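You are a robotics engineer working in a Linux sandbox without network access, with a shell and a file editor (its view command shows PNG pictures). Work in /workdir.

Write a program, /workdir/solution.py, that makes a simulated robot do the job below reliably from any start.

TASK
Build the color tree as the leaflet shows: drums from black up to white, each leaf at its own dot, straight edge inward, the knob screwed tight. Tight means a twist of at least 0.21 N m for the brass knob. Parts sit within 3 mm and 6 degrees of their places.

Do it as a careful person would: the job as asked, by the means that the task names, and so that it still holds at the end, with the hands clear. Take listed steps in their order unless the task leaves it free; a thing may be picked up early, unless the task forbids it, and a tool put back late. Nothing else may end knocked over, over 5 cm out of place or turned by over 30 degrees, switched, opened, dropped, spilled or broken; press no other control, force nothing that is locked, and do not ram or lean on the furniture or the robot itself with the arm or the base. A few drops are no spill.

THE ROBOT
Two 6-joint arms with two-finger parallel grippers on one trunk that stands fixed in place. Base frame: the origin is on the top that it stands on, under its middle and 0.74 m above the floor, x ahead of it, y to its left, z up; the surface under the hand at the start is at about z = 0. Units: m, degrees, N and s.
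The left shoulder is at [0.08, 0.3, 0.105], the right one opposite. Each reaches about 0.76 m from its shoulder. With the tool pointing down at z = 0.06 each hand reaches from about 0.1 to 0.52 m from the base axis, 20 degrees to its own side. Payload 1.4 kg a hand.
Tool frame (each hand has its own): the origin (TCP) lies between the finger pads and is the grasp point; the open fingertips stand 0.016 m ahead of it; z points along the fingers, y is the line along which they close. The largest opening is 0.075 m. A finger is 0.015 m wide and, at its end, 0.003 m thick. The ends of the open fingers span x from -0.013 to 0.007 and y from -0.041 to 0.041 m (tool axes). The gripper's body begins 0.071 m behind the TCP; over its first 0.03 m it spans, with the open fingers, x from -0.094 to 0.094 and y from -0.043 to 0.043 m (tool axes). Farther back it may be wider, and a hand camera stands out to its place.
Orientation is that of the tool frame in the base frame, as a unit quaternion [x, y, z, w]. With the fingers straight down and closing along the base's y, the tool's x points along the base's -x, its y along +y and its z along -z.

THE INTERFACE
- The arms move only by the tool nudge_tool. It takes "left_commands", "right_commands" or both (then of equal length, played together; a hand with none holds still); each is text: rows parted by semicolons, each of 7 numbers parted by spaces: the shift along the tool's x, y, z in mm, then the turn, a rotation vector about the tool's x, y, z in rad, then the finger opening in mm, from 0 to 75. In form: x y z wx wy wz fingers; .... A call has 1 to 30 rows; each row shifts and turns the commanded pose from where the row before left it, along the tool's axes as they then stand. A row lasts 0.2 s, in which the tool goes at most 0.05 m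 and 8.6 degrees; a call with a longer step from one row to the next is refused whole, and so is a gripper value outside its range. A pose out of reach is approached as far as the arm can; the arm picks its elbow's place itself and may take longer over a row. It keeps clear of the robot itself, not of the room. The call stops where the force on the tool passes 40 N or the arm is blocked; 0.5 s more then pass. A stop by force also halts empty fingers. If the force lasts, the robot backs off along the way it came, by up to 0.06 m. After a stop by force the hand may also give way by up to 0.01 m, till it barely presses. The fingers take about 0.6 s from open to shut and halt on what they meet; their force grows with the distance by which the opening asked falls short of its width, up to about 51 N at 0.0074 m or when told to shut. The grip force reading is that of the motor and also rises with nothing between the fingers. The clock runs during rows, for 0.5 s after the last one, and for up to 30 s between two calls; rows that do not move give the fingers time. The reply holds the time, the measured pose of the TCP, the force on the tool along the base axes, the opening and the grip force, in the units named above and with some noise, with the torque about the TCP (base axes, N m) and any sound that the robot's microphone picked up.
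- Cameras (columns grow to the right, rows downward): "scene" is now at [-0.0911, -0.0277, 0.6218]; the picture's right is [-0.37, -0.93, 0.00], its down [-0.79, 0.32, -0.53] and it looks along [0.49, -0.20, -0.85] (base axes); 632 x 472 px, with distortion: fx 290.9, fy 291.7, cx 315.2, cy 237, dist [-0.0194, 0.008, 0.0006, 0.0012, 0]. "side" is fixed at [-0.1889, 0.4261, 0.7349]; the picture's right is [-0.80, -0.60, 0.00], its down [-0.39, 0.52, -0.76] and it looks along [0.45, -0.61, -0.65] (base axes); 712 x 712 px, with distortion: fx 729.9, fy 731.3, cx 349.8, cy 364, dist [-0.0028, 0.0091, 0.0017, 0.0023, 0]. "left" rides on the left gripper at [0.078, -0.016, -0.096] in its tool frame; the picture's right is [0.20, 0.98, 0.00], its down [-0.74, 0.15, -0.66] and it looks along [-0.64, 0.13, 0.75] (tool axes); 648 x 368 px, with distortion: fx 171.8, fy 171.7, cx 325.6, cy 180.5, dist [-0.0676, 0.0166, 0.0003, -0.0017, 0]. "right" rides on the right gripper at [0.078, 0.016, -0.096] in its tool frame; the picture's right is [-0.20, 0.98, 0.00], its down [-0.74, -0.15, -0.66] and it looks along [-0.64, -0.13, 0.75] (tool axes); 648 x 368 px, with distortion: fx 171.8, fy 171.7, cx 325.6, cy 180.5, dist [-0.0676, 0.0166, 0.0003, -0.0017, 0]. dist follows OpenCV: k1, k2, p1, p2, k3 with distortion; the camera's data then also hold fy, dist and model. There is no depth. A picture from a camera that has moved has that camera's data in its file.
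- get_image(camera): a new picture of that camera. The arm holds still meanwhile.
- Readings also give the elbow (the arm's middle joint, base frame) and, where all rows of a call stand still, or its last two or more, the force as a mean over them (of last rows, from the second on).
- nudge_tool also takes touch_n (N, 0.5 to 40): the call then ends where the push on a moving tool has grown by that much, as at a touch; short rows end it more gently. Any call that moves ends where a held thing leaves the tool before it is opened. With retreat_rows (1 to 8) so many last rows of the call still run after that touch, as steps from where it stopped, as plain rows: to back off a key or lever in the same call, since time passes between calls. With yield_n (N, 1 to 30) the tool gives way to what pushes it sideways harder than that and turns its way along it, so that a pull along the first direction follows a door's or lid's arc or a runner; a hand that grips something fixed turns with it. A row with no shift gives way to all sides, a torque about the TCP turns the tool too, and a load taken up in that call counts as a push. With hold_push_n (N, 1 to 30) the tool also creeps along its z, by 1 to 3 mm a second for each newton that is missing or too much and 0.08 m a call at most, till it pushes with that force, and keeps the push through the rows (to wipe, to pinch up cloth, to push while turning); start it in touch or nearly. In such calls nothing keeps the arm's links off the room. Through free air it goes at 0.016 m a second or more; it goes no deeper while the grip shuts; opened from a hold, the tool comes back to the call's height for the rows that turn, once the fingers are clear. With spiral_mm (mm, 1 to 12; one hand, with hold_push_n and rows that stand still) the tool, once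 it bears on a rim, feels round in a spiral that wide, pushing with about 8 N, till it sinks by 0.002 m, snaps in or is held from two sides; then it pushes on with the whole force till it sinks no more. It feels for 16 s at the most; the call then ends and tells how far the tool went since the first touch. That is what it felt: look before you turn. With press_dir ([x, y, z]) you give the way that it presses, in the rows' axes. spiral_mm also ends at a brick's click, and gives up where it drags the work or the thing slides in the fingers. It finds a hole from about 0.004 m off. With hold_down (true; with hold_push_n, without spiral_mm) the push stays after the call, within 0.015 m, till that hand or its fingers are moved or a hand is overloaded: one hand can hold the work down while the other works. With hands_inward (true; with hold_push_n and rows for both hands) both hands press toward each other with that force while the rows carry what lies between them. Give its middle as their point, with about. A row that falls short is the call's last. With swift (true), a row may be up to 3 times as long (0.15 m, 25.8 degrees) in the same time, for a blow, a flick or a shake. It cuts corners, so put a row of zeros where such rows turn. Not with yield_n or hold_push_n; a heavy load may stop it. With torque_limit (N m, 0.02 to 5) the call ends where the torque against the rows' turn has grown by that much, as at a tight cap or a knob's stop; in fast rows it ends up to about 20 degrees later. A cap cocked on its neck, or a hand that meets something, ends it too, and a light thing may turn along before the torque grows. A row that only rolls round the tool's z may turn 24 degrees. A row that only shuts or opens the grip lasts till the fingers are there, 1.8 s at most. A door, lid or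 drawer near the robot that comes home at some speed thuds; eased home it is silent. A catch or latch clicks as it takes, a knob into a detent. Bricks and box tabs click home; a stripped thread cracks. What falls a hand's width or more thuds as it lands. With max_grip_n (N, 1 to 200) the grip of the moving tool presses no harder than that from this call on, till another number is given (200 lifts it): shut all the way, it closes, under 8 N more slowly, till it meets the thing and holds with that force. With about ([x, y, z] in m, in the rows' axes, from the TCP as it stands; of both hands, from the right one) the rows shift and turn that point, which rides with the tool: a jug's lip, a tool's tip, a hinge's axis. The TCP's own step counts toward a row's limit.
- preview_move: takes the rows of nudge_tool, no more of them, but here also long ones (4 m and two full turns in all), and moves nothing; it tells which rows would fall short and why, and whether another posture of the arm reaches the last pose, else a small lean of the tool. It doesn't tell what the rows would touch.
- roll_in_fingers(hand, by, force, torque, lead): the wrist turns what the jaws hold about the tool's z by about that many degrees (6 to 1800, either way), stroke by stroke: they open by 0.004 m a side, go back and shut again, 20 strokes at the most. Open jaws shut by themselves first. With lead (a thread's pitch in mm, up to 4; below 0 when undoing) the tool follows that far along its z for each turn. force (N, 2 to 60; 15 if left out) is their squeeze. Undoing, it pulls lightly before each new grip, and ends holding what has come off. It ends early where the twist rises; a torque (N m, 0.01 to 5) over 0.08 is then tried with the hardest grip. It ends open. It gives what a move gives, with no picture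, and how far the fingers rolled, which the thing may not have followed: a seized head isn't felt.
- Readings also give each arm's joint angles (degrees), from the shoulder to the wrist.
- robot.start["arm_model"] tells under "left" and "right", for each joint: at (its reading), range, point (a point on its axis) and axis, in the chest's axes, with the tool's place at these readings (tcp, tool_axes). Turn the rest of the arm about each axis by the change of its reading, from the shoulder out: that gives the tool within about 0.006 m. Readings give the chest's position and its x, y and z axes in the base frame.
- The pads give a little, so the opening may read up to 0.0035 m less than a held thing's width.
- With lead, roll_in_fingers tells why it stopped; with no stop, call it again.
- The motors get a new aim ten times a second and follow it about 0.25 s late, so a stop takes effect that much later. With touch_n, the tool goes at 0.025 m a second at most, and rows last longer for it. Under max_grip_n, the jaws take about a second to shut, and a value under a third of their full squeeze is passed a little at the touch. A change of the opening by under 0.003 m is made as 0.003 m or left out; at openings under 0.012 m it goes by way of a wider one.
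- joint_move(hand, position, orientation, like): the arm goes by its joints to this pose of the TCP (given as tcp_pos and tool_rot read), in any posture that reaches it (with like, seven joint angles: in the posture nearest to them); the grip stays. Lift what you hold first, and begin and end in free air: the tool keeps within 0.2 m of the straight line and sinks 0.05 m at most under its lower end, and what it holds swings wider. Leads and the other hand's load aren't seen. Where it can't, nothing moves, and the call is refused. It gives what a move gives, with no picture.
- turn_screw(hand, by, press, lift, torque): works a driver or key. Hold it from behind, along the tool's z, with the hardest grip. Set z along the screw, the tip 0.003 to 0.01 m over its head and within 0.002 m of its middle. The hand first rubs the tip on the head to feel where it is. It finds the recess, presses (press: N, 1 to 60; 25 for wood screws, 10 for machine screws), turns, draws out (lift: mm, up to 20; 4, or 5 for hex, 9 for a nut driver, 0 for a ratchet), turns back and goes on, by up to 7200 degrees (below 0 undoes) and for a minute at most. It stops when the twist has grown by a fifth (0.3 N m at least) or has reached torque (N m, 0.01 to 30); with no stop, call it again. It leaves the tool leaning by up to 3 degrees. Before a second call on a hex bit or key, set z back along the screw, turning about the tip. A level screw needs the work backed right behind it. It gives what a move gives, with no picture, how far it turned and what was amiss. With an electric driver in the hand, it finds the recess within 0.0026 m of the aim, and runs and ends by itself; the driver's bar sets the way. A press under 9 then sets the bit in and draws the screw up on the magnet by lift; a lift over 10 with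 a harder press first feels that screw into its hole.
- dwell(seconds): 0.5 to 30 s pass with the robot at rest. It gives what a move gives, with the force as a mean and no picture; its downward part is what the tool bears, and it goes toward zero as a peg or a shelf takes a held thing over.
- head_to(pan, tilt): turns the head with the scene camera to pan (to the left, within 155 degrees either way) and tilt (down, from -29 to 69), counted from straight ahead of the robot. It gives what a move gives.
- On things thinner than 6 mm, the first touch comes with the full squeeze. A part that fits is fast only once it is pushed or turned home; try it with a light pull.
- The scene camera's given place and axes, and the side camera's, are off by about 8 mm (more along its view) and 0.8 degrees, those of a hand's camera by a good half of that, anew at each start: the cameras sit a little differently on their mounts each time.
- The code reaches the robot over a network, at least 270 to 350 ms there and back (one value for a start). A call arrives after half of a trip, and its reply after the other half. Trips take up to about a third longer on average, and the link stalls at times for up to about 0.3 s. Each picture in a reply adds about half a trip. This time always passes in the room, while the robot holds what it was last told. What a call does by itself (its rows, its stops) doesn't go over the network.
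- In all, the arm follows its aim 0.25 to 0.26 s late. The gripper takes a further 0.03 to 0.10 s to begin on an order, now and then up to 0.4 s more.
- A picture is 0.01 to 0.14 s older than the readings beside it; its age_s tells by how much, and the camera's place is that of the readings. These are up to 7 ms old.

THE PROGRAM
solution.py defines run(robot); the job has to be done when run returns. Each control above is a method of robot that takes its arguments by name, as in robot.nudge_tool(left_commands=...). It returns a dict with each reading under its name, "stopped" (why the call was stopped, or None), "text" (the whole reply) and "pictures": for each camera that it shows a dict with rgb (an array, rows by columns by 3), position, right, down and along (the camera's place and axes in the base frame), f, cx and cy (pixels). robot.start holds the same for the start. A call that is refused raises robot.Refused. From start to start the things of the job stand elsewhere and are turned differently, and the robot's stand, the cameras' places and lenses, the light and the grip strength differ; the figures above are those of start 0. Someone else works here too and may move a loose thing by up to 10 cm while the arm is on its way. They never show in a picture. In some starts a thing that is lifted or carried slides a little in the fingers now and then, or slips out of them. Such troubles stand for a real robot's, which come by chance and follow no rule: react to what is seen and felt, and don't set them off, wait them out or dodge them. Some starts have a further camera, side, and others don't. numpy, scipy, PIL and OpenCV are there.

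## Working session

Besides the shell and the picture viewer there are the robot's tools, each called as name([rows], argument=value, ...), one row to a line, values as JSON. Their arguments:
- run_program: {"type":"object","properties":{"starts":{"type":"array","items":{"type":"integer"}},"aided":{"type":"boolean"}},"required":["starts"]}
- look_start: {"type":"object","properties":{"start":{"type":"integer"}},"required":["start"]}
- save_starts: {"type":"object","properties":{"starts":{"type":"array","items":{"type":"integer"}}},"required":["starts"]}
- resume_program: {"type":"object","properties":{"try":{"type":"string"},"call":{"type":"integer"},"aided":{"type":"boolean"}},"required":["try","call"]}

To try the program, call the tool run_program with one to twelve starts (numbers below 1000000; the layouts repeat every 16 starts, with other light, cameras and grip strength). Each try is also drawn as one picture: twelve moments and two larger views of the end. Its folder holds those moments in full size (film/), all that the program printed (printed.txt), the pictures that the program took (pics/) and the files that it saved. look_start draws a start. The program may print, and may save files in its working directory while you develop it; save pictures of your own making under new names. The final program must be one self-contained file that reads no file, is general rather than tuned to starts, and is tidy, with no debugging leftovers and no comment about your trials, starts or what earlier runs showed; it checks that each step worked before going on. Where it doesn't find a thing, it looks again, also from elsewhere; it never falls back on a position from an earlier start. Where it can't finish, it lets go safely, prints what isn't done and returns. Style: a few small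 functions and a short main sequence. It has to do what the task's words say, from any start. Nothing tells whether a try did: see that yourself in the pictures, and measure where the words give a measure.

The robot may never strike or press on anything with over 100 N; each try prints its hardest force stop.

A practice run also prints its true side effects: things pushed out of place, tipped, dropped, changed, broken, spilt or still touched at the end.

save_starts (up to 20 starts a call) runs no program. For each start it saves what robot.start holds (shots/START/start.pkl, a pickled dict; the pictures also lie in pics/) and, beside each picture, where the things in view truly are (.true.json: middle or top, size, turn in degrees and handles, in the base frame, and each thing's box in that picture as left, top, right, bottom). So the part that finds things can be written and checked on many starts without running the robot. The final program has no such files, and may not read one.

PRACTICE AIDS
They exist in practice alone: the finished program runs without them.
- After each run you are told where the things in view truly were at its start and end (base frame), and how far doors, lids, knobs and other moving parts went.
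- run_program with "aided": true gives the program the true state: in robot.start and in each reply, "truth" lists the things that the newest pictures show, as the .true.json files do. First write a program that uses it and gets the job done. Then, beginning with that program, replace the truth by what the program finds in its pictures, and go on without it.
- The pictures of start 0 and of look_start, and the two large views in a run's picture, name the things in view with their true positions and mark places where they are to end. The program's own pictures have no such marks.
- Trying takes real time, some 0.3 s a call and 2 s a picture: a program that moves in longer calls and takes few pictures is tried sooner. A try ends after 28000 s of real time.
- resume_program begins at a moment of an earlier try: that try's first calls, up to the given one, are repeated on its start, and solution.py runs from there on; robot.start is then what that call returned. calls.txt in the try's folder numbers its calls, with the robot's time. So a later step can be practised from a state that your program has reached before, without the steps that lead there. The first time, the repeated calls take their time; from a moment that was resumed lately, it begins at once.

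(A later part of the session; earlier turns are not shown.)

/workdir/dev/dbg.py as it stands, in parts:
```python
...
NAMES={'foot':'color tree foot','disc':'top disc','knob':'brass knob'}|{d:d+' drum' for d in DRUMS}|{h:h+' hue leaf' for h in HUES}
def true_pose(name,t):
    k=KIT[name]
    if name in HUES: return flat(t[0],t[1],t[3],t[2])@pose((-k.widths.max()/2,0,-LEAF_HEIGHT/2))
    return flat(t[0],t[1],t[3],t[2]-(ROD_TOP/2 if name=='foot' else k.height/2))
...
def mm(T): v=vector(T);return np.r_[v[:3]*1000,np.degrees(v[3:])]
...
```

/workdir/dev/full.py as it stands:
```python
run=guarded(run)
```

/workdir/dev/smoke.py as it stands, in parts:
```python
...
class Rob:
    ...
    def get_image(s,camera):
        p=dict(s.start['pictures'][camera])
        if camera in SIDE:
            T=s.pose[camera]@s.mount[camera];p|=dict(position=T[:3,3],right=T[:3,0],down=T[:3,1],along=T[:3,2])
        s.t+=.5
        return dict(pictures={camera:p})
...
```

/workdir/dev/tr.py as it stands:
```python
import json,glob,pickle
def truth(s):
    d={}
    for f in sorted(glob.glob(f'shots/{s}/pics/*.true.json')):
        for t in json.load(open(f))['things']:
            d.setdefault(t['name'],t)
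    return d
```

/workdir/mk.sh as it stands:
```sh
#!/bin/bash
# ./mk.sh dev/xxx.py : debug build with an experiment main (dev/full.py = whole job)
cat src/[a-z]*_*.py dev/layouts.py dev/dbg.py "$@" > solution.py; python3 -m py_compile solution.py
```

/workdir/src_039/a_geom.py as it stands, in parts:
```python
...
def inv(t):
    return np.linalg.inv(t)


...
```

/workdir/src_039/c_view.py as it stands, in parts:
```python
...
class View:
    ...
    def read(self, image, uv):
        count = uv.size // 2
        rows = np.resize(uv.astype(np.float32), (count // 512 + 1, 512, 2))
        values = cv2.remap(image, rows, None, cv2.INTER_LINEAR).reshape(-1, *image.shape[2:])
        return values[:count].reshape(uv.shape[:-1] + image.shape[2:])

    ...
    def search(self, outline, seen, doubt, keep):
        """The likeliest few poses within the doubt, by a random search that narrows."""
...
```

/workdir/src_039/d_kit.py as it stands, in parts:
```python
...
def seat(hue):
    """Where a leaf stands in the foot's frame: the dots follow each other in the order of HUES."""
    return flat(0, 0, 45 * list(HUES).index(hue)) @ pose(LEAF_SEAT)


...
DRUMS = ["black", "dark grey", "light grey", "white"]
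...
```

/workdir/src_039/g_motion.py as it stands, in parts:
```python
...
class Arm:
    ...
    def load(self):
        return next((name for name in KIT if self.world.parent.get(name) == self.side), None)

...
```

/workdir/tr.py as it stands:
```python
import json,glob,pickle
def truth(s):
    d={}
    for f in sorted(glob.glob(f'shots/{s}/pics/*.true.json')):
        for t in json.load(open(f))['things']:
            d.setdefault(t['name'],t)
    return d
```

```bash
cd /workdir; cmp solution.py solution_039.py && cat src/j_leaves.py; ls runs/039_start146 | head; tail -n 130 runs/039_start146/calls.txt | cut -c1-150 | head -60
```

```text
# ---------------------------------------------------------------- the leaves

LEAN_IN, LIFT = 8, .01
LOW_GRIP = tool((.011, 0, .036), 0, 120)


def top_grip(lean):
    return tool((.016, 0, .118), 0, lean)


def outer_grip(hue):
    """The grip on a leaf's stepped side, with no corner so deep in the jaws that it blocks them."""
    grip = tool((.052, 0, .073), 180, 52)
    return backed(grip, max(0, -apply(inv(grip), KIT[hue].corners)[:, 2].min() - .046))


def opposite_grip(grip):
    """A grip at a leaf's other end, which leaves its stepped side free."""
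    return top_grip(42) if place(grip)[2] < LEAF_HEIGHT / 2 else LOW_GRIP


def edge_grips(hue, where):
    """Grips on the two edges of a lying leaf, at its tab or its top row, as (liking, grip, width, middle)."""
    lying, top = pose(turn=turn(X, 90 * np.sign(where[2, 1]))), KIT[hue].widths[-1]
    ends = (TAB_WIDTH, (CHIP_WIDTH, 0, .003)), (top, (top / 2, 0, LEAF_HEIGHT - .008))
    for (width, middle), lean, heading in itertools.product(ends, range(-20, 31, 10), (90, -90)):
        if width < .065:
            grip = inv(lying) @ tool(apply(lying, middle), heading, lean) @ pose((.0015, 0, -.0145))
            yield -abs(lean + 5) / 250 - 10 * width, grip, width, middle


def fetching_lean(arm, hue):
    """The lean at which an arm can draw a leaf out of its holder, or None."""
    for lean in (42, 50, 58, 65, 35):
        grip = arm.world.where(hue) @ top_grip(lean)
        if arm.ease(np.array([grip, raised(grip, .035), backed(grip, .06)]), 0, [hue]).min() > .1:
            return lean


def take_leaf(arm, hue, local):
    """Draws a leaf out of the slot in which it stands."""
    arm.other.rest()
    arm.opening = Leaf.opening
    arm.travel(arm.world.where(hue) @ local @ pose((.02, 0, -.065)))
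    close_in(arm, hue, local, (.035, 0))
    arm.take_hold(hue, Leaf.span)
    arm.go(raised(arm.tool(), .035), settle=False, step=.008)
    arm.go(pose(.02 * Z - .05 * unit(arm.tool()[:3, 2] * [1, 1, 0])) @ arm.tool(), settle=False)


def over_slot(world, hue, out, up, lean=0, angle=0):
    """A leaf's pose off its place in the foot, leaning outward about the outer corner of its tab."""
    corner = pose(TAB_OUTER * X)
    return (world.where("foot") @ flat(0, 0, angle) @ seat(hue) @ pose((out, 0, up))
            @ corner @ pose(turn=turn(Y, lean)) @ inv(corner))


def press_leaf(arm, hue, force, out, up, lean=0):
    """Presses a leaf toward a pose over its slot with a force (outward, up); tells where its tab's corner got to."""
    world = arm.world
    held, goal = world.belief.values[hue], over_slot(world, hue, out, up, lean)
    arm.press(goal @ inv(held), force[0] * unit(goal[:3, 0] * [1, 1, 0]) + force[1] * Z, apply(held, .03 * X))
    corner = apply(inv(seat(hue)) @ world.between("foot", hue)(), TAB_OUTER * X) - TAB_OUTER * X
    note({8: "corner" if out < 0 else "slid", 0: "upright" if up > .005 else "down" if force[1] else "eased"}[lean], hue, corner * 1000)  #DBG
    return corner[[0, 2]]


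def insert(arm, hue):
    """The tab's outer corner goes in first and feels for the slot's end; then the leaf is righted and sunk."""
    world = arm.world
    tool_at = lambda out, up: over_slot(world, hue, out, up, LEAN_IN) @ inv(world.belief.values[hue])
    arm.other.rest()
    arm.travel(tool_at(.035, .045))
    resight(arm, hue)
    for out, up in ((.01, .028), (-.002, .020), (-.002, .020)):
        view = world.look(arm.side)
        world.expect(view, "foot")
        world.sight(view, hue)
        arm.go(tool_at(out, up))
    press_leaf(arm, hue, (0, -.5), -.002, .011, LEAN_IN)
    out = np.clip(press_leaf(arm, hue, (.4, -1.2), .001, .011, LEAN_IN)[0] - .001, -.002, .003)
    press_leaf(arm, hue, (0, -2), out, .011)
    sink(arm, hue, out)


def sink(arm, hue, out):
    """Presses a leaf upright to the bottom of its slot, lets it go and looks how it stands."""
    world = arm.world
    out, up = press_leaf(arm, hue, (0, -3), out, 0)
    if up > .005:
        world.look(arm.side)  #DBG
        arm.go(over_slot(world, hue, .01, .035, LEAN_IN) @ inv(world.belief.values[hue]))
        raise Trouble("the %s leaf missed its slot" % hue)
    press_leaf(arm, hue, (0, 0), out, min(up, 0))
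    world.add(hue, seat(hue), spread([1, .4, 1], [2.5, 3.5, .7]), "foot")
    arm.grip(.02)
    arm.go(backed(arm.tool(), .06), settle=False)
    view = world.look(arm.side)
    world.expect(view, "foot")
    note("set", hue, misfit(world, hue) * 1000, mm(inv(seat(hue)) @ world.belief.values[hue]), debug_leaf(view, hue))  #DBG


def straighten(arm, hue):
    """Takes hold of a leaf that leans in its slot and stands it upright."""
    say("retake", hue, misfit(arm.world, hue) * 1000)  #DBG
    arm.world.retakes[hue] += 1
    arm.other.rest()
    arm.opening = .02
    arm.travel(backed(over_slot(arm.world, hue, 0, 0) @ outer_grip(hue), .06))
    close_in(arm, hue, outer_grip(hue), (.035, 0))
    arm.take_hold(hue, Leaf.span)
    sink(arm, hue, 0)


def gets_directly(arm, hue):
    """Whether an arm can get a leaf by its stepped side with no more than one handover."""
    world, holder = arm.world, holder_of(arm.world, hue)
    if holder:
        by_stepped_side = apply(inv(world.belief.values[hue]), -.1 * Z)[0] > .05
        return (holder is arm) == by_stepped_side
    return world.parent[hue] == "foot" or fetching_lean(arm.other, hue)


def plant(world, hue, setter):
    """Brings a leaf into its slot; the arm that sets it has to hold it by its stepped side."""
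    if world.parent[hue] == "foot":
        return straighten(setter, hue)
    if not holder_of(world, hue):
        arm = setter.other if fetching_lean(setter.other, hue) else setter
        take_leaf(arm, hue, top_grip(fetching_lean(arm, hue)))
    if not gets_directly(setter, hue):
        return relay(holder_of(world, hue), hue)
    if not setter.load:
        hand_over(setter.other, hue, outer_grip(hue))
    insert(setter, hue)


def misfit(world, hue):
    """How far the middle of a leaf in the foot leans outward or sideways; the drums keep it from leaning in."""
    middle = KIT[hue].corners.max(0) / 2
    out, side, _ = apply(inv(seat(hue)) @ world.belief.values[hue], middle) - middle
    return np.hypot(max(out, 0), side)


def leaves_to_set(world):
    """The leaves that are not yet in the foot or lean in it, in the leaflet's steps; one in a hand comes first."""
    due = lambda hue: world.parent[hue] != "foot" or misfit(world, hue) > .0022 and world.retakes[hue] < 2
    steps = [[hue for hue in HUES if holder_of(world, hue)]] + [list(filter(due, step)) for step in LEAF_STEPS]
    return [step for step in steps if step]


# ---------------------------------------------------------------- turning the foot, so that a slot faces an arm

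def setting_ease(arm, hue, angles):
    """How easily an arm sets a leaf once the foot is turned by each of the angles."""
    world, grip = arm.world, outer_grip(hue)
    seated = over_slot(world, hue, 0, 0, 0, angles) @ grip
    leaning = [over_slot(world, hue, out, up, LEAN_IN, angles) @ grip for out, up in ((.035, .045), (0, .013))]
    stages = seated, backed(seated, .06), *leaning
    return np.min([arm.ease(poses, .02, [hue, *world.on("foot")], NO_BALLS) for poses in stages], 0)


def next_leaf(world):
    """The leaf to set next, the arm to set it, and the turn of the foot after which the most leaves can follow."""
    angles, steps, options = np.arange(-180, 180, 4), leaves_to_set(world), {}
    for hue in itertools.chain(*steps):
        eases = {arm: setting_ease(arm, hue, angles) for arm in world.arms.values()}
        eases = {arm: np.where(angles, np.minimum(np.roll(ease, 2), np.roll(ease, -2)).clip(None, ease), ease)
                 for arm, ease in eases.items()}
        direct = {arm: ease for arm, ease in eases.items() if gets_directly(arm, hue)}
        options[hue] = {arm: ease for arm, ease in direct.items() if ease.max() > .3} or direct and eases
    score, going = -np.abs(angles) / 300, True
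    best = {hue: np.max([*eases.values(), angles * 0], 0) for hue, eases in options.items()}
    for step in steps:
        score = score + going * sum((best[hue] > .15) * (1 + .3 * best[hue]) for hue in step)
        going = going & np.all([best[hue] > .15 for hue in step], 0)
    index = np.argmax(score + 99 * ((angles == 0) & (score > 1)))
    hue = max(steps[0], key=lambda hue: best[hue][index])
    if best[hue][index] <= .15:
        raise Trouble("no arm can set the %s leaf" % hue)
    return hue, max(options[hue], key=lambda arm: options[hue][arm][index]), angles[index]


def free_leaf(world, hue):
    """Turns the foot, whose leaves are in the way of the hands, and takes a leaf out of its holder."""
    turn_foot(world, 60)
    for arm in world.arms.values():
        if fetching_lean(arm, hue):
            return take_leaf(arm, hue, top_grip(fetching_lean(arm, hue)))
    raise Trouble("no arm reaches the %s leaf" % hue)


def rod_grip(spot, heading, lean):
    return backed(tool(spot + Z * (ROD_TOP - .011), heading, lean), .01)


def bear_foot(arm, path):
    """Moves with the foot in the fingers; where it gets out of them, it has to be looked for."""
    if not arm.finish(path, True, trust=0) or arm.width < .004:
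        arm.world.forget("foot")
        raise Trouble("the rod slipped out of the fingers")


def lift_foot(arm, heading, lean):
    """Takes the rod by its tip and pulls the harder, the less the foot has risen."""
    world = arm.world
    grip = lambda: rod_grip(place(world.where("foot")), heading, lean)
    arm.other.rest()
    arm.opening = .03
    arm.travel(raised(grip(), .03))
    world.expect(world.look(arm.side), "foot")
    arm.go(grip())
    arm.reach(grip())
    arm.grip(0)
    if not .004 < arm.width < .011:
        raise Trouble("the fingers missed the rod")
    for _ in range(4):
        bear_foot(arm, arm.pressing(raised(grip(), LIFT), world.weight * Z, .01 * Z))
        lacking = LIFT - place(arm.tool())[2] + place(grip())[2]
        note("lift", world.weight, (place(arm.tool()) - place(grip())) * 1000)  #DBG
        if abs(lacking) < .003:
            break
        world.weight = min(world.weight + 300 * lacking, 20)


def turn_foot(world, angle):
    """Lifts the foot a little and turns it by the angle, or by a part of it."""
    arm, lean, heading, angle = plan_stroke(world, lambda *way: rod_grip(place(world.where("foot")), *way), angle)
    note("stroke", arm.side, lean, heading, angle, mm(world.where("foot")))  #DBG
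    lift_foot(arm, heading, lean)
    shares = np.linspace(0, 1, int(abs(angle) / 4) + 6)
    spots = place(blend(world.where("foot"), pose(world.home), shares)) + LIFT * Z
    bear_foot(arm, arm.straining(rod_grip(spots, heading + angle * shares, lean), world.weight * Z, .01 * Z))
    arm.press(rod_grip(world.home, heading + angle, lean), 0 * Z)
    spot = apply(arm.tool(), .01 * Z) * [1, 1, 0]
    world.belief.values["foot"] = flat(*spot[:2], yaw(world.where("foot")) + angle)
    world.belief.loosen("foot", spread([4, 4, 0], [0, 0, 6]))
    for part in world.on("foot"):
        world.belief.loosen(part, spread([.3, .3, 0], [1.5, .5, 0]))
    arm.grip(.03)
    arm.go(raised(arm.tool(), .03), settle=False)
    view = world.look(arm.side)
    world.expect(view, "foot")
    note("turned", angle, world.weight, (place(world.where("foot")) - world.home) * 1000, yaw(world.where("foot")), view.truth.get("color tree foot"))  #DBG


calls.txt
film
film.png
pics
printed.txt
solution.py
447 1114.8 s get_image
448 1118.3 s nudge_tool
449 1118.7 s get_image
450 1122.6 s nudge_tool
451 1123.0 s get_image
452 1126.3 s nudge_tool
453 1126.6 s get_image
454 1128.8 s nudge_tool
455 1130.7 s nudge_tool
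456 1132.3 s nudge_tool
457 1132.7 s get_image
458 1137.0 s nudge_tool
459 1142.3 s nudge_tool
460 1142.7 s get_image
461 1143.2 s get_image
462 1143.9 s get_image
463 1147.4 s nudge_tool
464 1147.8 s get_image
465 1151.3 s nudge_tool
466 1151.6 s get_image
467 1155.0 s nudge_tool
468 1158.4 s nudge_tool
469 1161.7 s nudge_tool
470 1165.8 s nudge_tool
471 1169.5 s nudge_tool
472 1173.0 s nudge_tool
473 1176.2 s nudge_tool
474 1176.6 s get_image
475 1177.2 s get_image
476 1177.7 s get_image
477 1181.5 s nudge_tool
478 1181.9 s get_image
479 1185.2 s nudge_tool
480 1185.6 s get_image
481 1188.9 s nudge_tool
482 1192.4 s nudge_tool
483 1195.6 s nudge_tool
484 1199.7 s nudge_tool
485 1203.3 s nudge_tool
486 1206.8 s nudge_tool
487 1210.0 s nudge_tool
488 1210.4 s get_image
489 1211.0 s get_image
490 1211.6 s get_image
491 1215.3 s nudge_tool
492 1215.6 s get_image
493 1219.2 s nudge_tool
494 1219.5 s get_image
495 1222.9 s nudge_tool
496 1226.4 s nudge_tool
497 1229.6 s nudge_tool
498 1233.7 s nudge_tool
499 1237.3 s nudge_tool
500 1240.8 s nudge_tool
501 1244.0 s nudge_tool
502 1244.3 s get_image
503 1244.9 s get_image
504 1245.5 s get_image
505 1249.2 s nudge_tool
506 1249.6 s get_image
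```

View /workdir/runs/039_start146/film.png

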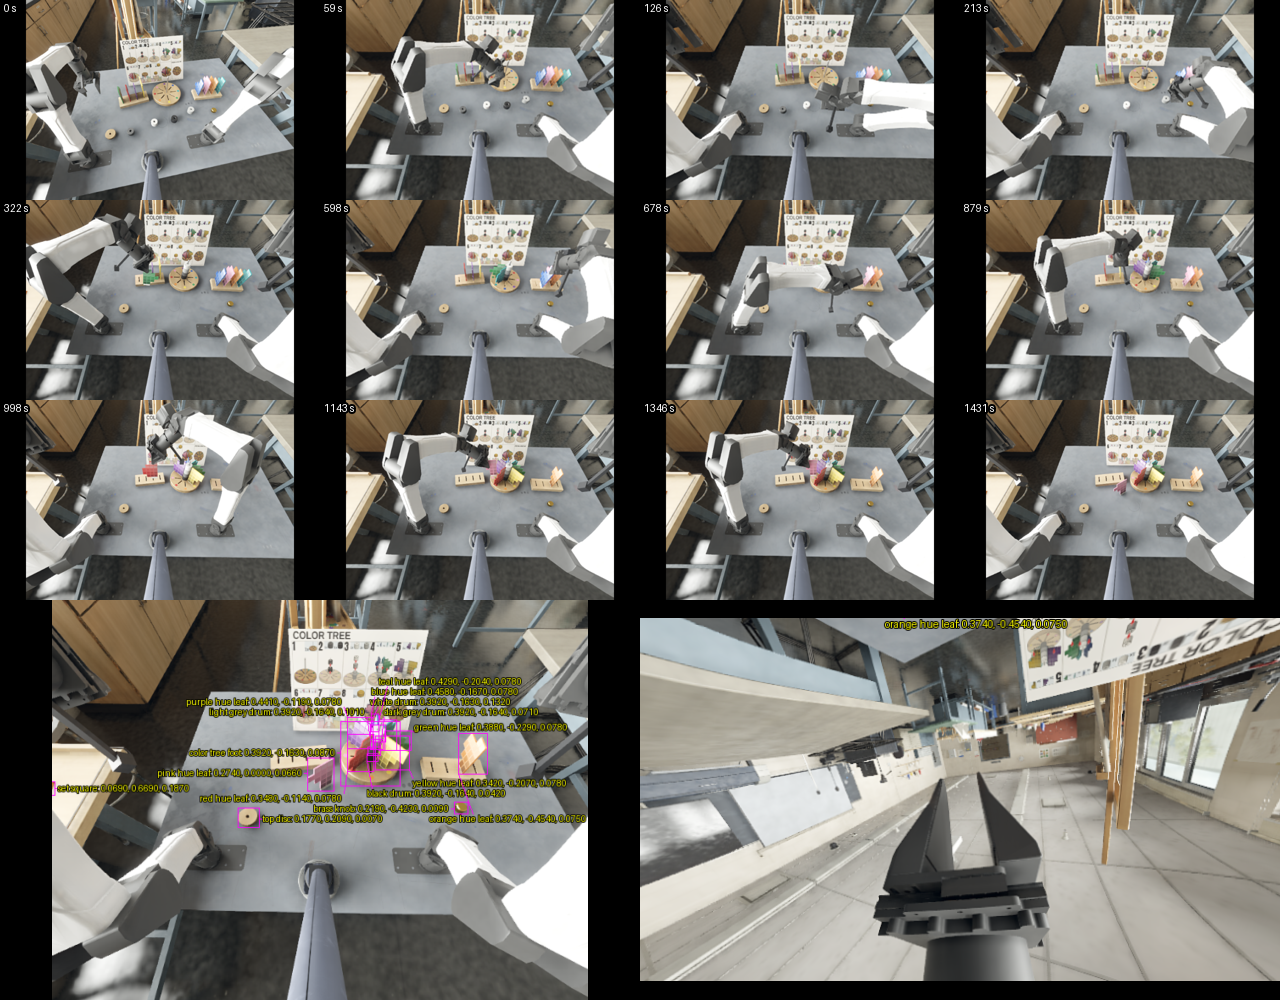

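```bash
cd /workdir && ls runs/039_start146/pics | grep png | awk -F_ '$1>=150' | tail -60 | tr '\n' ' '; cat runs/039_start146/pics/$(ls runs/039_start146/pics | grep json | tail -1) | head -c 600
```

```text
451_left.png 453_left.png 455_left.png 459_right.png 462_scene.png 463_left.png 464_left.png 466_left.png 468_left.png 477_left.png 480_right.png 482_right.png 484_right.png 492_scene.png 493_right.png 495_left.png 497_left.png 499_left.png 501_left.png 505_right.png 508_scene.png 509_left.png 510_left.png 512_left.png 514_left.png 522_scene.png 523_left.png 524_left.png 526_left.png 528_left.png 536_scene.png 537_left.png 538_left.png 540_left.png 542_left.png 550_scene.png 551_left.png 552_left.png 554_left.png 556_left.png 564_scene.png 565_left.png 566_left.png 568_left.png 570_left.png 578_scene.png 579_left.png 580_left.png 582_left.png 584_left.png 592_scene.png 593_left.png 594_left.png 596_left.png 598_left.png 606_scene.png 607_left.png 608_left.png 610_left.png 612_left.png {"position": [0.3955, 0.0403, 0.0963], "right": [0.9947, 0.013, -0.1022], "down": [0.099, 0.1554, 0.9829], "along": [0.0287, -0.9877, 0.1533], "f": 171.8, "cx": 325.6, "cy": 180.5, "fy": 171.7, "dist": [-0.0676, 0.0166, 0.0003, -0.0017, 0], "model": "radial", "age_s": 0.103}
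```

```bash
cd /workdir && python3 - <<'E'
import cv2,numpy as np
ims=[]
for n in ['468_left','501_left','509_left','514_left','528_left','612_left']:
    im=cv2.imread(f'runs/039_start146/pics/{n}.png')[0:368,160:500]
    im=cv2.resize(im,None,fx=1.5,fy=1.5,interpolation=cv2.INTER_CUBIC);cv2.putText(im,n,(4,14),0,.5,(0,255,255),1);ims.append(im)
cv2.imwrite('v/a.png',np.vstack([np.hstack(ims[:3]),np.hstack(ims[3:])]))
E
```

```text
(no output)
```

View /workdir/v/a.png

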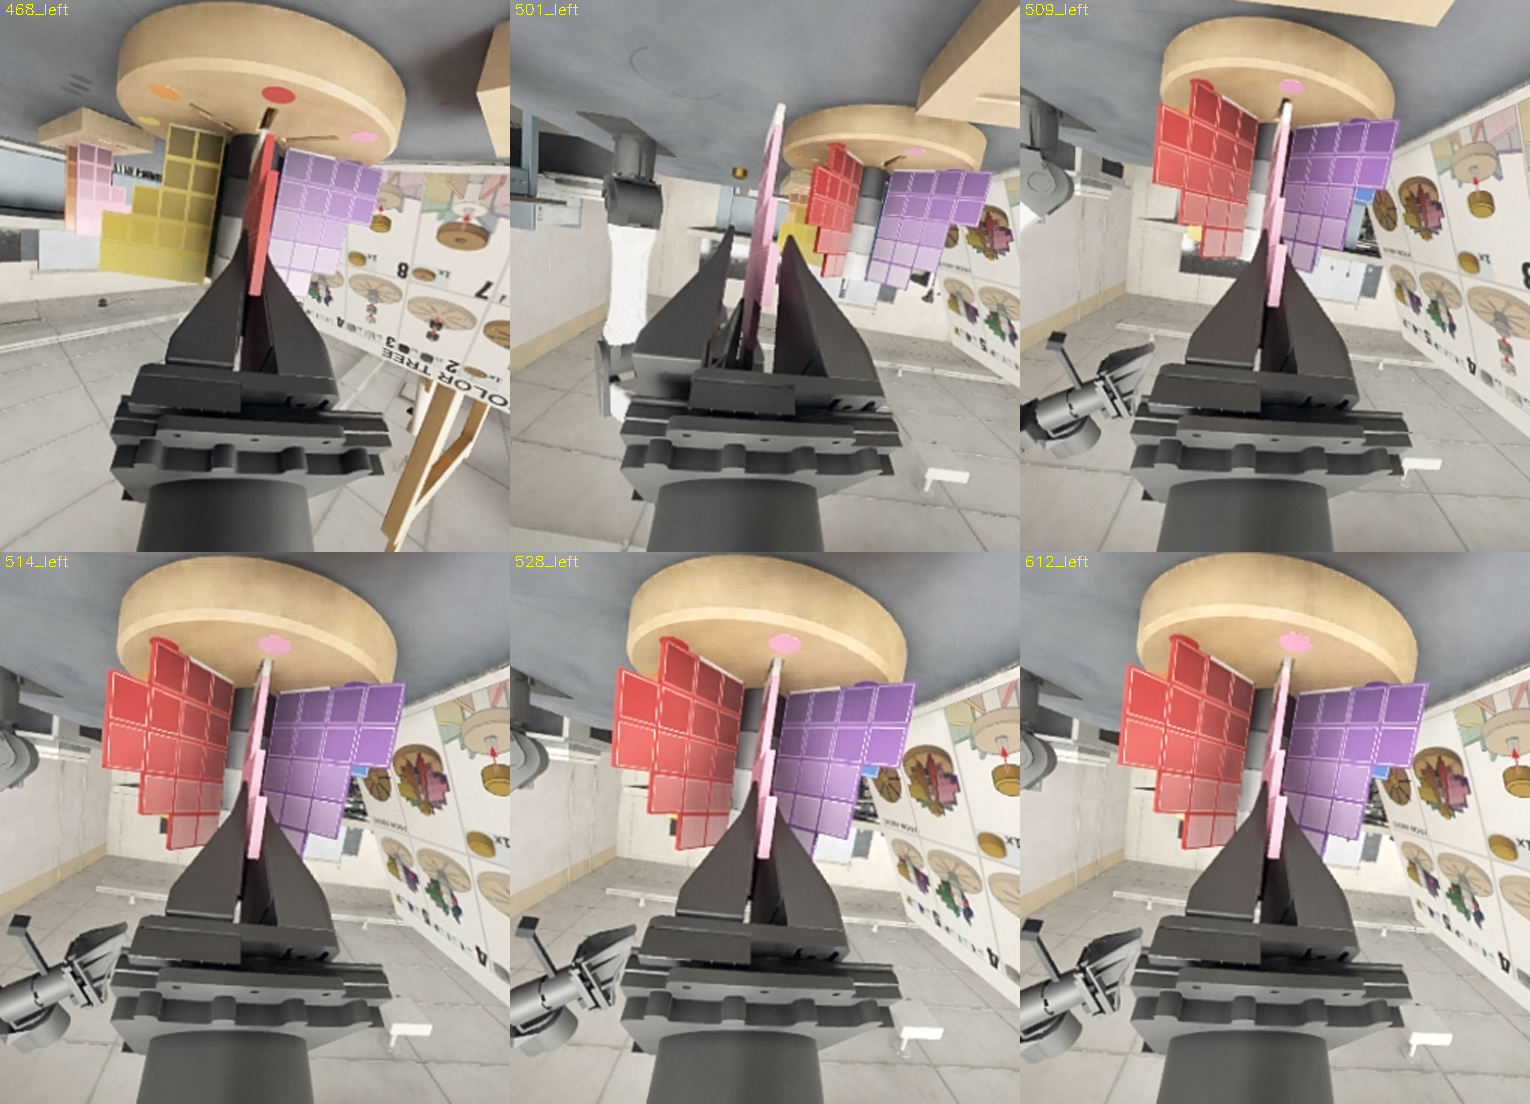

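```bash
cd /workdir && cat > dev/peek.py <<'E'
def run(robot):
    s=robot.start;print({k:s[k] for k in s if k.startswith('left') or k=='time_s'})
    def show(tag):
        T={}
        for cam in ('left','scene'):
            T|={t['name']:[*t['centre'],t['yaw'],t['tilt']] for t in robot.get_image(camera=cam)['truth']}
        F=true_pose('foot',T[NAMES['foot']]);F[2,3]=0
        for h in ('pink','red','purple'): print(tag,h,T[NAMES[h]],mm(inv(F@seat(h))@true_pose(h,T[NAMES[h]])))
        print([T.get(NAMES[d]) for d in DRUMS])
    show('now')
E
./mk.sh dev/peek.py
```

```text
(no output)
```

resume_program(try="039_start146", call=471, aided=true)

```text
start 146: the program ran to its end; ended at 1171 s after 2 calls; force stops 0; side effects: ct pink is still touched; picture: runs/040_start146/film.png
truly, at the start (base frame, m): color tree foot middle [0.401, -0.156, 0.087], turned 179.0 degrees; black drum middle [0.2, -0.158, 0.016], turned -107.0 degrees; dark grey drum middle [0.168, 0.097, 0.014], turned 144.0 degrees; light grey drum middle [0.24, -0.275, 0.016], turned -3.0 degrees; white drum middle [0.2, -0.039, 0.015], turned -178.0 degrees; green hue leaf middle [0.401, 0.142, 0.075], turned 8.0 degrees; red hue leaf middle [0.408, 0.096, 0.076], turned 8.0 degrees; purple hue leaf middle [0.414, 0.051, 0.076], turned 8.0 degrees; yellow hue leaf middle [0.421, 0.005, 0.075], turned 8.0 degrees; blue hue leaf middle [0.378, -0.362, 0.076], turned -2.0 degrees; pink hue leaf middle [0.376, -0.408, 0.075], turned -2.0 degrees; orange hue leaf middle [0.374, -0.454, 0.075], turned -2.0 degrees; teal hue leaf middle [0.361, -0.499, 0.075], turned -2.0 degrees; top disc middle [0.177, 0.209, 0.007], turned 155.0 degrees; brass knob middle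 [0.219, -0.423, 0.009], turned -82.0 degrees; leaf holder middle [0.39, 0.071, 0.012], turned -82.0 degrees
truly, at the end (base frame, m): color tree foot middle [0.392, -0.163, 0.087], turned -138.0 degrees; black drum middle [0.391, -0.163, 0.042], turned -38.0 degrees; dark grey drum middle [0.392, -0.163, 0.071], turned 135.0 degrees; light grey drum middle [0.392, -0.163, 0.101], turned 3.0 degrees; white drum middle [0.391, -0.163, 0.132], turned -176.0 degrees; green hue leaf middle [0.388, -0.228, 0.078], turned -93.0 degrees; red hue leaf middle [0.348, -0.113, 0.078], turned 132.0 degrees; purple hue leaf middle [0.44, -0.118, 0.078], turned 42.0 degrees; yellow hue leaf middle [0.342, -0.206, 0.078], turned -138.0 degrees; blue hue leaf middle [0.457, -0.166, 0.078], turned -3.0 degrees; pink hue leaf middle [0.396, -0.099, 0.09], turned 87.0 degrees; orange hue leaf middle [0.374, -0.454, 0.075], turned -2.0 degrees; teal hue leaf middle [0.429, -0.204, 0.078], turned -48.0 degrees; top disc middle [0.177, 0.209, 0.007], turned 155.0 degrees; brass knob middle [0.219, -0.423, 0.009], turned -82.0 degrees; leaf holder middle [0.39, 0.071, 0.012], turned -82.0 degrees
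{'time_s': 1169.5, 'left_tcp_pos': [0.3979, -0.0917, 0.1138], 'left_tool_rot': [0.674, 0.584, -0.313, 0.327], 'left_contact_force': [-1.1, 3.9, 9.0], 'left_moment': [-0.13, 0.16, -0.04], 'left_gripper_width': 0.0034, 'left_grip_force': 54.2, 'left_joint angles': [39.9, 28.2, 0.0, 83.2, 29.1, 49.9, -43.4], 'left_elbow': [0.1709, 0.207, 0.3382], "left joints allow a turn about the tool's z of": [70.0, -170.0]}
now pink [0.396, -0.099, 0.09, 87.0, 3] [-1.9 -0.6 12.   0.   0.  -0. ]
now red [0.348, -0.113, 0.078, 132.0, 1] [ 0.6 -0.8 -0.   0.   0.  -0. ]
now purple [0.44, -0.118, 0.078, 42.0, 1] [-0.2  1.3 -0.   0.   0.  -0. ]
[[0.391, -0.163, 0.042, -38.0, 0], [0.392, -0.163, 0.071, 135.0, 0], [0.392, -0.163, 0.101, 3.0, 0], [0.391, -0.163, 0.132, -176.0, 0]]
```

```bash
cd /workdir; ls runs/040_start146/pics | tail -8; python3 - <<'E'
import cv2,numpy as np,glob
f=sorted(glob.glob('runs/040_start146/pics/*_left.png'))[-1]
ims=[]
for n in ['runs/039_start146/pics/509_left.png','runs/039_start146/pics/514_left.png',f]:
    im=cv2.imread(n)[20:140,290:380]
    im=cv2.resize(im,None,fx=5.5,fy=5.5,interpolation=cv2.INTER_CUBIC);cv2.putText(im,n[-13:],(4,14),0,.5,(0,255,255),1);ims.append(im)
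cv2.imwrite('v/a.png',np.hstack(ims))
E
```

```text
527_left.json
527_left.png
528_scene.json
528_scene.png
```

View /workdir/v/a.png

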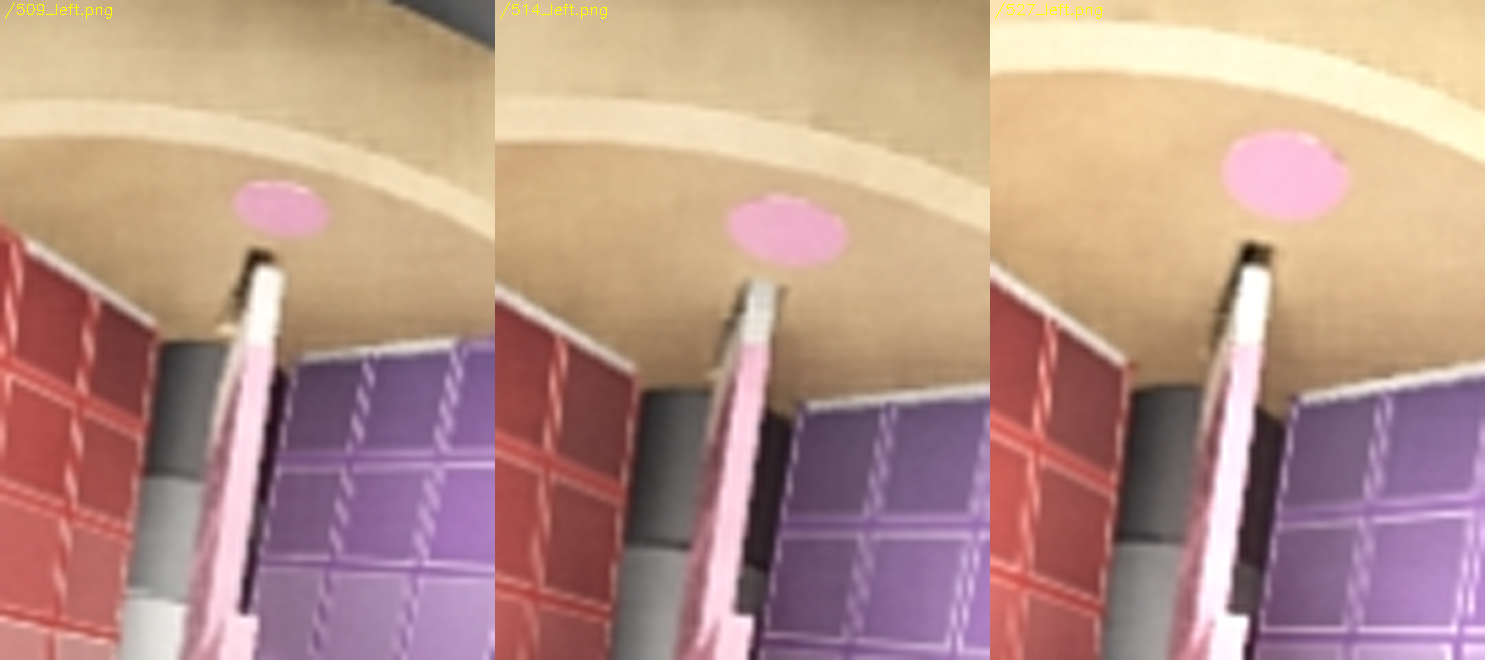

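```bash
cd /workdir && cat > dev/t91.py <<'E'
from lib import *
import re
rows=[]
for f in sorted(glob.glob('runs/02[5-9]_*/log.txt')+glob.glob('runs/03[0-2]_*/log.txt')):
    L=open(f).read().split('\n')
    for i,l in enumerate(L):
        if '] down ' not in l: continue
        get=lambda key:next((np.array(re.search(r'\[([^\[\]]*)\]$',x).group(1).split(),float) for x in L[i:max(i-9,0):-1] if f'] {key} ' in x),None)
        c,s,u,d=map(get,('corner','slid','upright','down'))
        if c is None: continue
        miss=d[2]>5
        rows.append((*c[[0,2]],*s[[0,2]],*u[[0,2]],*d[[0,2]],miss))
        if miss:
            hue=l.split('] down ')[1].split()[0];run=f.split('/')[1]
            V=pickle.load(open(f'runs/{run}/views.pkl','rb'))
            n=max(int(m.group(1)) for x in L[max(i-40,0):i] if (m:=re.search(r'fit #\d+ (\d+) ',x)))+1
            v=[v for v in V if v['n']==n][0];T=v['truth']
            F=np.array(re.search(r'F \[([^\]]*)\]',L[i-1]).group(1).split(),float)
            if NAMES[hue] not in T: print(run,hue,'no truth');continue
            Ft=true_pose('foot',T[NAMES['foot']]);Ft[2,3]=0;S=Ft@seat(hue)
            print(run[:3],run[9:],hue.ljust(6),'corner',c[[0,2]],'slid',s[[0,2]],'up',u[[0,2]],'down',d,'| true',mm(inv(S)@true_pose(hue,T[NAMES[hue]]))[:3].round(1),'tilt',T[NAMES[hue]][4],'F',(F@S[:3,:3]).round(1))
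R=np.array(rows);ok=R[:,-1]==0;print(len(R),(~ok).sum())
for p in (1,10,50,90,99): print(p,np.percentile(R[ok,:-1],p,axis=0).round(1))
E
python3 dev/t91.py 2>&1 | head -50 | cut -c1-200
```

```text
026 90 teal   corner [14.8 11.8] slid [14.6 11.4] up [17.8 12.7] down [17.4  1.1 11.7] | true [15.3 -1.2 14. ] tilt 2 F [10.2  0.4 12.7]
026 90 green  corner [14.4 12.1] slid [14.5 11.7] up [17.6 12.6] down [17.2  0.8 11.5] | true [15.2 -2.3 15. ] tilt 2 F [10.2 -0.6 11.7]
030 99 red    corner [-3.  12.7] slid [-0.9 12.7] up [-1.6 12.4] down [-8.5 -2.2 12.1] | true [-1.2 -2.9 14. ] tilt 1 F [1.1 0.6 7.4]
Traceback (most recent call last):
  File "/workdir/dev/t91.py", line 9, in <module>
    c,s,u,d=map(get,('corner','slid','upright','down'))
    ^^^^^^^
  File "/workdir/dev/t91.py", line 8, in <lambda>
    get=lambda key:next((np.array(re.search(r'\[([^\[\]]*)\]$',x).group(1).split(),float) for x in L[i:max(i-9,0):-1] if f'] {key} ' in x),None)
                   ~~~~^^^^^^^^^^^^^^^^^^^^^^^^^^^^^^^^^^^^^^^^^^^^^^^^^^^^^^^^^^^^^^^^^^^^^^^^^^^^^^^^^^^^^^^^^^^^^^^^^^^^^^^^^^^^^^^^^^^^^^^^^
  File "/workdir/dev/t91.py", line 8, in <genexpr>
    get=lambda key:next((np.array(re.search(r'\[([^\[\]]*)\]$',x).group(1).split(),float) for x in L[i:max(i-9,0):-1] if f'] {key} ' in x),None)
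                                  ^^^^^^^^^^^^^^^^^^^^^^^^^^^^^^^^^^^^^
AttributeError: 'NoneType' object has no attribute 'group'
```

```bash
cd /workdir && sed -i "s/if f'\] {key} ' in x),None)/if f'] {key} ' in x and x.endswith(']')),None)/; s/if c is None: continue/if c is None or d is None or s is None or u is None: continue/" dev/t91.py && python3 dev/t91.py 2>&1 | head -50 | cut -c1-200; cat dev/t36.py | head -30
```

```text
026 90 teal   corner [14.8 11.8] slid [14.6 11.4] up [17.8 12.7] down [17.4  1.1 11.7] | true [15.3 -1.2 14. ] tilt 2 F [10.2  0.4 12.7]
026 90 green  corner [14.4 12.1] slid [14.5 11.7] up [17.6 12.6] down [17.2  0.8 11.5] | true [15.2 -2.3 15. ] tilt 2 F [10.2 -0.6 11.7]
030 99 red    corner [-3.  12.7] slid [-0.9 12.7] up [-1.6 12.4] down [-8.5 -2.2 12.1] | true [-1.2 -2.9 14. ] tilt 1 F [1.1 0.6 7.4]
Traceback (most recent call last):
  File "/workdir/dev/t91.py", line 9, in <module>
    c,s,u,d=map(get,('corner','slid','upright','down'))
    ^^^^^^^
  File "/workdir/dev/t91.py", line 8, in <lambda>
    get=lambda key:next((np.array(re.search(r'\[([^\[\]]*)\]$',x).group(1).split(),float) for x in L[i:max(i-9,0):-1] if f'] {key} ' in x and x.endswith(']')),None)
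                   ~~~~^^^^^^^^^^^^^^^^^^^^^^^^^^^^^^^^^^^^^^^^^^^^^^^^^^^^^^^^^^^^^^^^^^^^^^^^^^^^^^^^^^^^^^^^^^^^^^^^^^^^^^^^^^^^^^^^^^^^^^^^^^^^^^^^^^^^^^^^^^^^^
  File "/workdir/dev/t91.py", line 8, in <genexpr>
    get=lambda key:next((np.array(re.search(r'\[([^\[\]]*)\]$',x).group(1).split(),float) for x in L[i:max(i-9,0):-1] if f'] {key} ' in x and x.endswith(']')),None)
                         ~~~~~~~~^^^^^^^^^^^^^^^^^^^^^^^^^^^^^^^^^^^^^^^^^^^^^^^^^^^^^^^^
ValueError: could not convert string to float: '0.386,'
from lib import *
import re
# leaf-in-hand error along leaf axes relative to the foot at the last look before insertion
for f in sorted(glob.glob(f'runs/{sys.argv[1]}*/views.pkl')):
    V=pickle.load(open(f,'rb'));last={}
    for v in V:
        for h in HUES:
            if v['parent'].get(h)==v['camera'] and 'foot' in v['where'] and NAMES[h] in v['truth'] and NAMES['foot'] in v['truth']:
                rel=inv(v['where']['foot']@seat(h))@v['where'][h]
                if length(place(rel))<.04: last[h]=v
    s=''
    for h,v in last.items():
        F=true_pose('foot',v['truth'][NAMES['foot']]);F[2,3]=0
        mid=np.array([KIT[h].widths.max()/2,0,LEAF_HEIGHT/2])
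        b=apply(inv(v['where']['foot']@seat(h))@v['where'][h],mid);t=apply(inv(F@seat(h)),np.array(v['truth'][NAMES[h]][:3]))
        s+=f' {h[:2]}{((t-b)*1000).round().astype(int)}'
    print(f.split('/')[1][4:],s)
```

```bash
cd /workdir && sed -i "s/ in x and x.endswith(']')),None)/ in x and x.endswith(']') and ',' not in x),None)/; s/if '\] down ' not in l: continue/if '] down ' not in l or ',' in l: continue/" dev/t91.py && python3 dev/t91.py 2>&1 | head -50 | cut -c1-200; python3 dev/t36.py '03[02]' | cut -c1-150 | head -24
```

```text
026 90 teal   corner [14.8 11.8] slid [14.6 11.4] up [17.8 12.7] down [17.4  1.1 11.7] | true [15.3 -1.2 14. ] tilt 2 F [10.2  0.4 12.7]
026 90 green  corner [14.4 12.1] slid [14.5 11.7] up [17.6 12.6] down [17.2  0.8 11.5] | true [15.2 -2.3 15. ] tilt 2 F [10.2 -0.6 11.7]
030 99 red    corner [-3.  12.7] slid [-0.9 12.7] up [-1.6 12.4] down [-8.5 -2.2 12.1] | true [-1.2 -2.9 14. ] tilt 1 F [1.1 0.6 7.4]
032 113 teal   corner [-2.2 10.6] slid [ 1.1 10.5] up [0.2 9.8] down [-6.   2.8  9.8] | true [ 3.8  4.3 14. ] tilt 3 F [ 0.1 -1.   4.9]
032 113 teal   corner [0.5 9.3] slid [3.4 9.5] up [5.2 8.1] down [-1.   0.4  7.6] | true [12.9  2.5 14. ] tilt 4 F [0.4 1.  3.6]
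032 113 teal   corner [-1.5  8.9] slid [2.5 9. ] up [4.1 7.5] down [-3.   0.2  7.5] | true [12.9  2.5 14. ] tilt 4 F [ 1.2 -0.4  5.2]
032 113 teal   corner [-0.8  9.1] slid [3.2 8.7] up [6.2 7.4] down [-1.3  0.7  7.2] | true [15.1  2.6 14. ] tilt 4 F [ 0.2 -0.3  3.3]
032 113 teal   corner [-0.3  9.1] slid [2.6 8.7] up [5.2 7.3] down [-1.5  1.9  7.3] | true [15.1  2.6 14. ] tilt 4 F [0.3 0.5 3.4]
032 113 teal   corner [-1.5  8.9] slid [2.7 8.8] up [4.5 7.5] down [-2.5  1.8  7.4] | true [12.9  2.5 14. ] tilt 5 F [0.8 0.4 5.4]
032 116 blue   corner [-5.6 14.3] slid [-0.9 14.7] up [-2.6 13.9] down [-5.6 -0.6  5.8] | true [-3.4  0.3  6. ] tilt 3 F [4.3 0.3 2.1]
336 10
1 [-3.1  6.5 -1.3  4.9 -2.   2.  -3.  -2.8]
10 [-1.6  7.7 -0.2  6.7 -0.7  4.3 -0.7 -2.2]
50 [-0.6  9.   1.   8.8  1.3  6.6  1.1 -1.2]
90 [ 0.5 10.5  2.2 11.1  2.9  9.1  2.8  0.5]
99 [ 1.5 11.8  3.5 12.6  4.2 11.2  4.1  2.5]
start100  gr[2 0 1] bl[2 0 1] te[0 0 0] pu[ 0 -1  0] ye[2 0 1] pi[1 1 0] re[1 1 1] or[-1  1  0]
start102  gr[0 1 0] bl[0 0 1] te[1 0 1] pu[-1  0  1] ye[0 1 1] or[0 0 1] pi[1 0 0] re[-1  1  0]
start103  gr[0 2 1] te[2 1 0] bl[-1 -1  1] pu[0 0 0] ye[1 0 0] re[-1  0  0] or[-1  0  1] pi[-1  1  1]
start104  te[1 1 2] bl[ 0 -1  1] gr[ 2 -1 -1] ye[-1  0  1] pu[ 2 -2  1] or[0 0 1] pi[ 1  1 -1] re[ 0 -1 -1]
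start107  te[1 0 1] gr[ 0  0 -2] bl[-1  0  0] pu[1 0 1] ye[2 1 2] pi[1 1 0] re[-2  1  0] or[0 0 0]
start81  gr[1 1 0] bl[2 0 2] te[1 0 1] pu[ 0 -1  0] ye[-2 -1  2] pi[ 0 -1 -4] re[ 1 -1 -2] or[-2  0  1]
start85  bl[2 1 0] te[-2  0  1] gr[ 0 -1  1] ye[1 2 1] pu[0 1 1] pi[0 0 1] re[0 0 0] or[-1  0  1]
start90  bl[1 1 0] te[0 0 1] gr[-1  0  0] ye[0 0 1] pu[1 0 0] pi[2 1 0] re[0 0 0] or[-1  1 -2]
start95  bl[3 0 1] te[3 1 0] gr[3 1 2] ye[2 2 2] pu[1 1 0] or[1 1 1] re[1 1 1] pi[0 1 0]
start96  gr[-3  0  0] te[-2  1  0] bl[-1  1  1] pu[0 1 0] ye[0 0 0] or[-1 -1  1] re[-1  1  1] pi[ 0  0 -1]
start99  bl[0 0 1] te[-1 -1  1] gr[ 0 -2  0] ye[1 0 1] pu[ 0 -1  0] re[3 0 2] pi[1 0 1] or[0 0 0]
start112  gr[-2  1  1] bl[-1  1  0] te[-1  1  1] pu[-1  2  0] ye[1 0 0] or[ 0 -1  1] pi[-1  1 -1] re[0 0 0]
start113  gr[ 2 -1  1] bl[-1  1  0] te[14  1  7]
start114 
start115  te[-1  0  1] bl[1 1 1] gr[ 2 -1  1] ye[ 3 -2  1] pu[0 1 1] pi[ 1  0 -1] re[0 0 1] or[2 0 0]
start116  gr[1 0 1] bl[ 1 -1  0] te[-1  0  0] pu[ 1 -1  1] ye[ 2 -1  2] pi[ 0  1 -1] re[1 0 1] or[ 1  0 -3]
start117  bl[-2  1 -1] te[-2  0  1] gr[1 1 0] pu[0 0 0] ye[1 1 0] re[2 0 0] or[0 0 1] pi[ 0  0 -2]
start118  gr[1 1 1] bl[0 0 1] te[-1  0  1] pu[0 1 1] ye[ 1 -1  0] or[ 0 -1  1] pi[1 2 0] re[-1  1  0]
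start119  te[-1  0  1] gr[-1  0  1] bl[-1  1  0] pu[-2  1 -1] ye[1 1 0] re[-1  1  0] or[1 1 1] pi[-1  0  0]
start120  te[1 1 2] bl[0 0 1] gr[0 1 1] ye[-1  2  1] pu[1 2 1] re[ 1 -1  1]
start121  bl[-21  52  -1] te[-17  45   0] gr[-21  52   1] ye[-20  53   0] pu[-22  53   1] pi[-20  53   0] re[-21  52  -1] or[-23  50   0]
start122  bl[0 1 1] te[ 0 -1 -1] gr[1 1 1] ye[0 0 1] pu[1 1 0] pi[1 1 0] re[ 1  0 -1] or[-1  1  0]
start123  te[1 0 1] gr[1 0 1] bl[ 1 -1  1] pu[ 0 -1  1] ye[ 1 -2  0] or[2 0 1] pi[4 1 0] re[ 0 -1  1]
```

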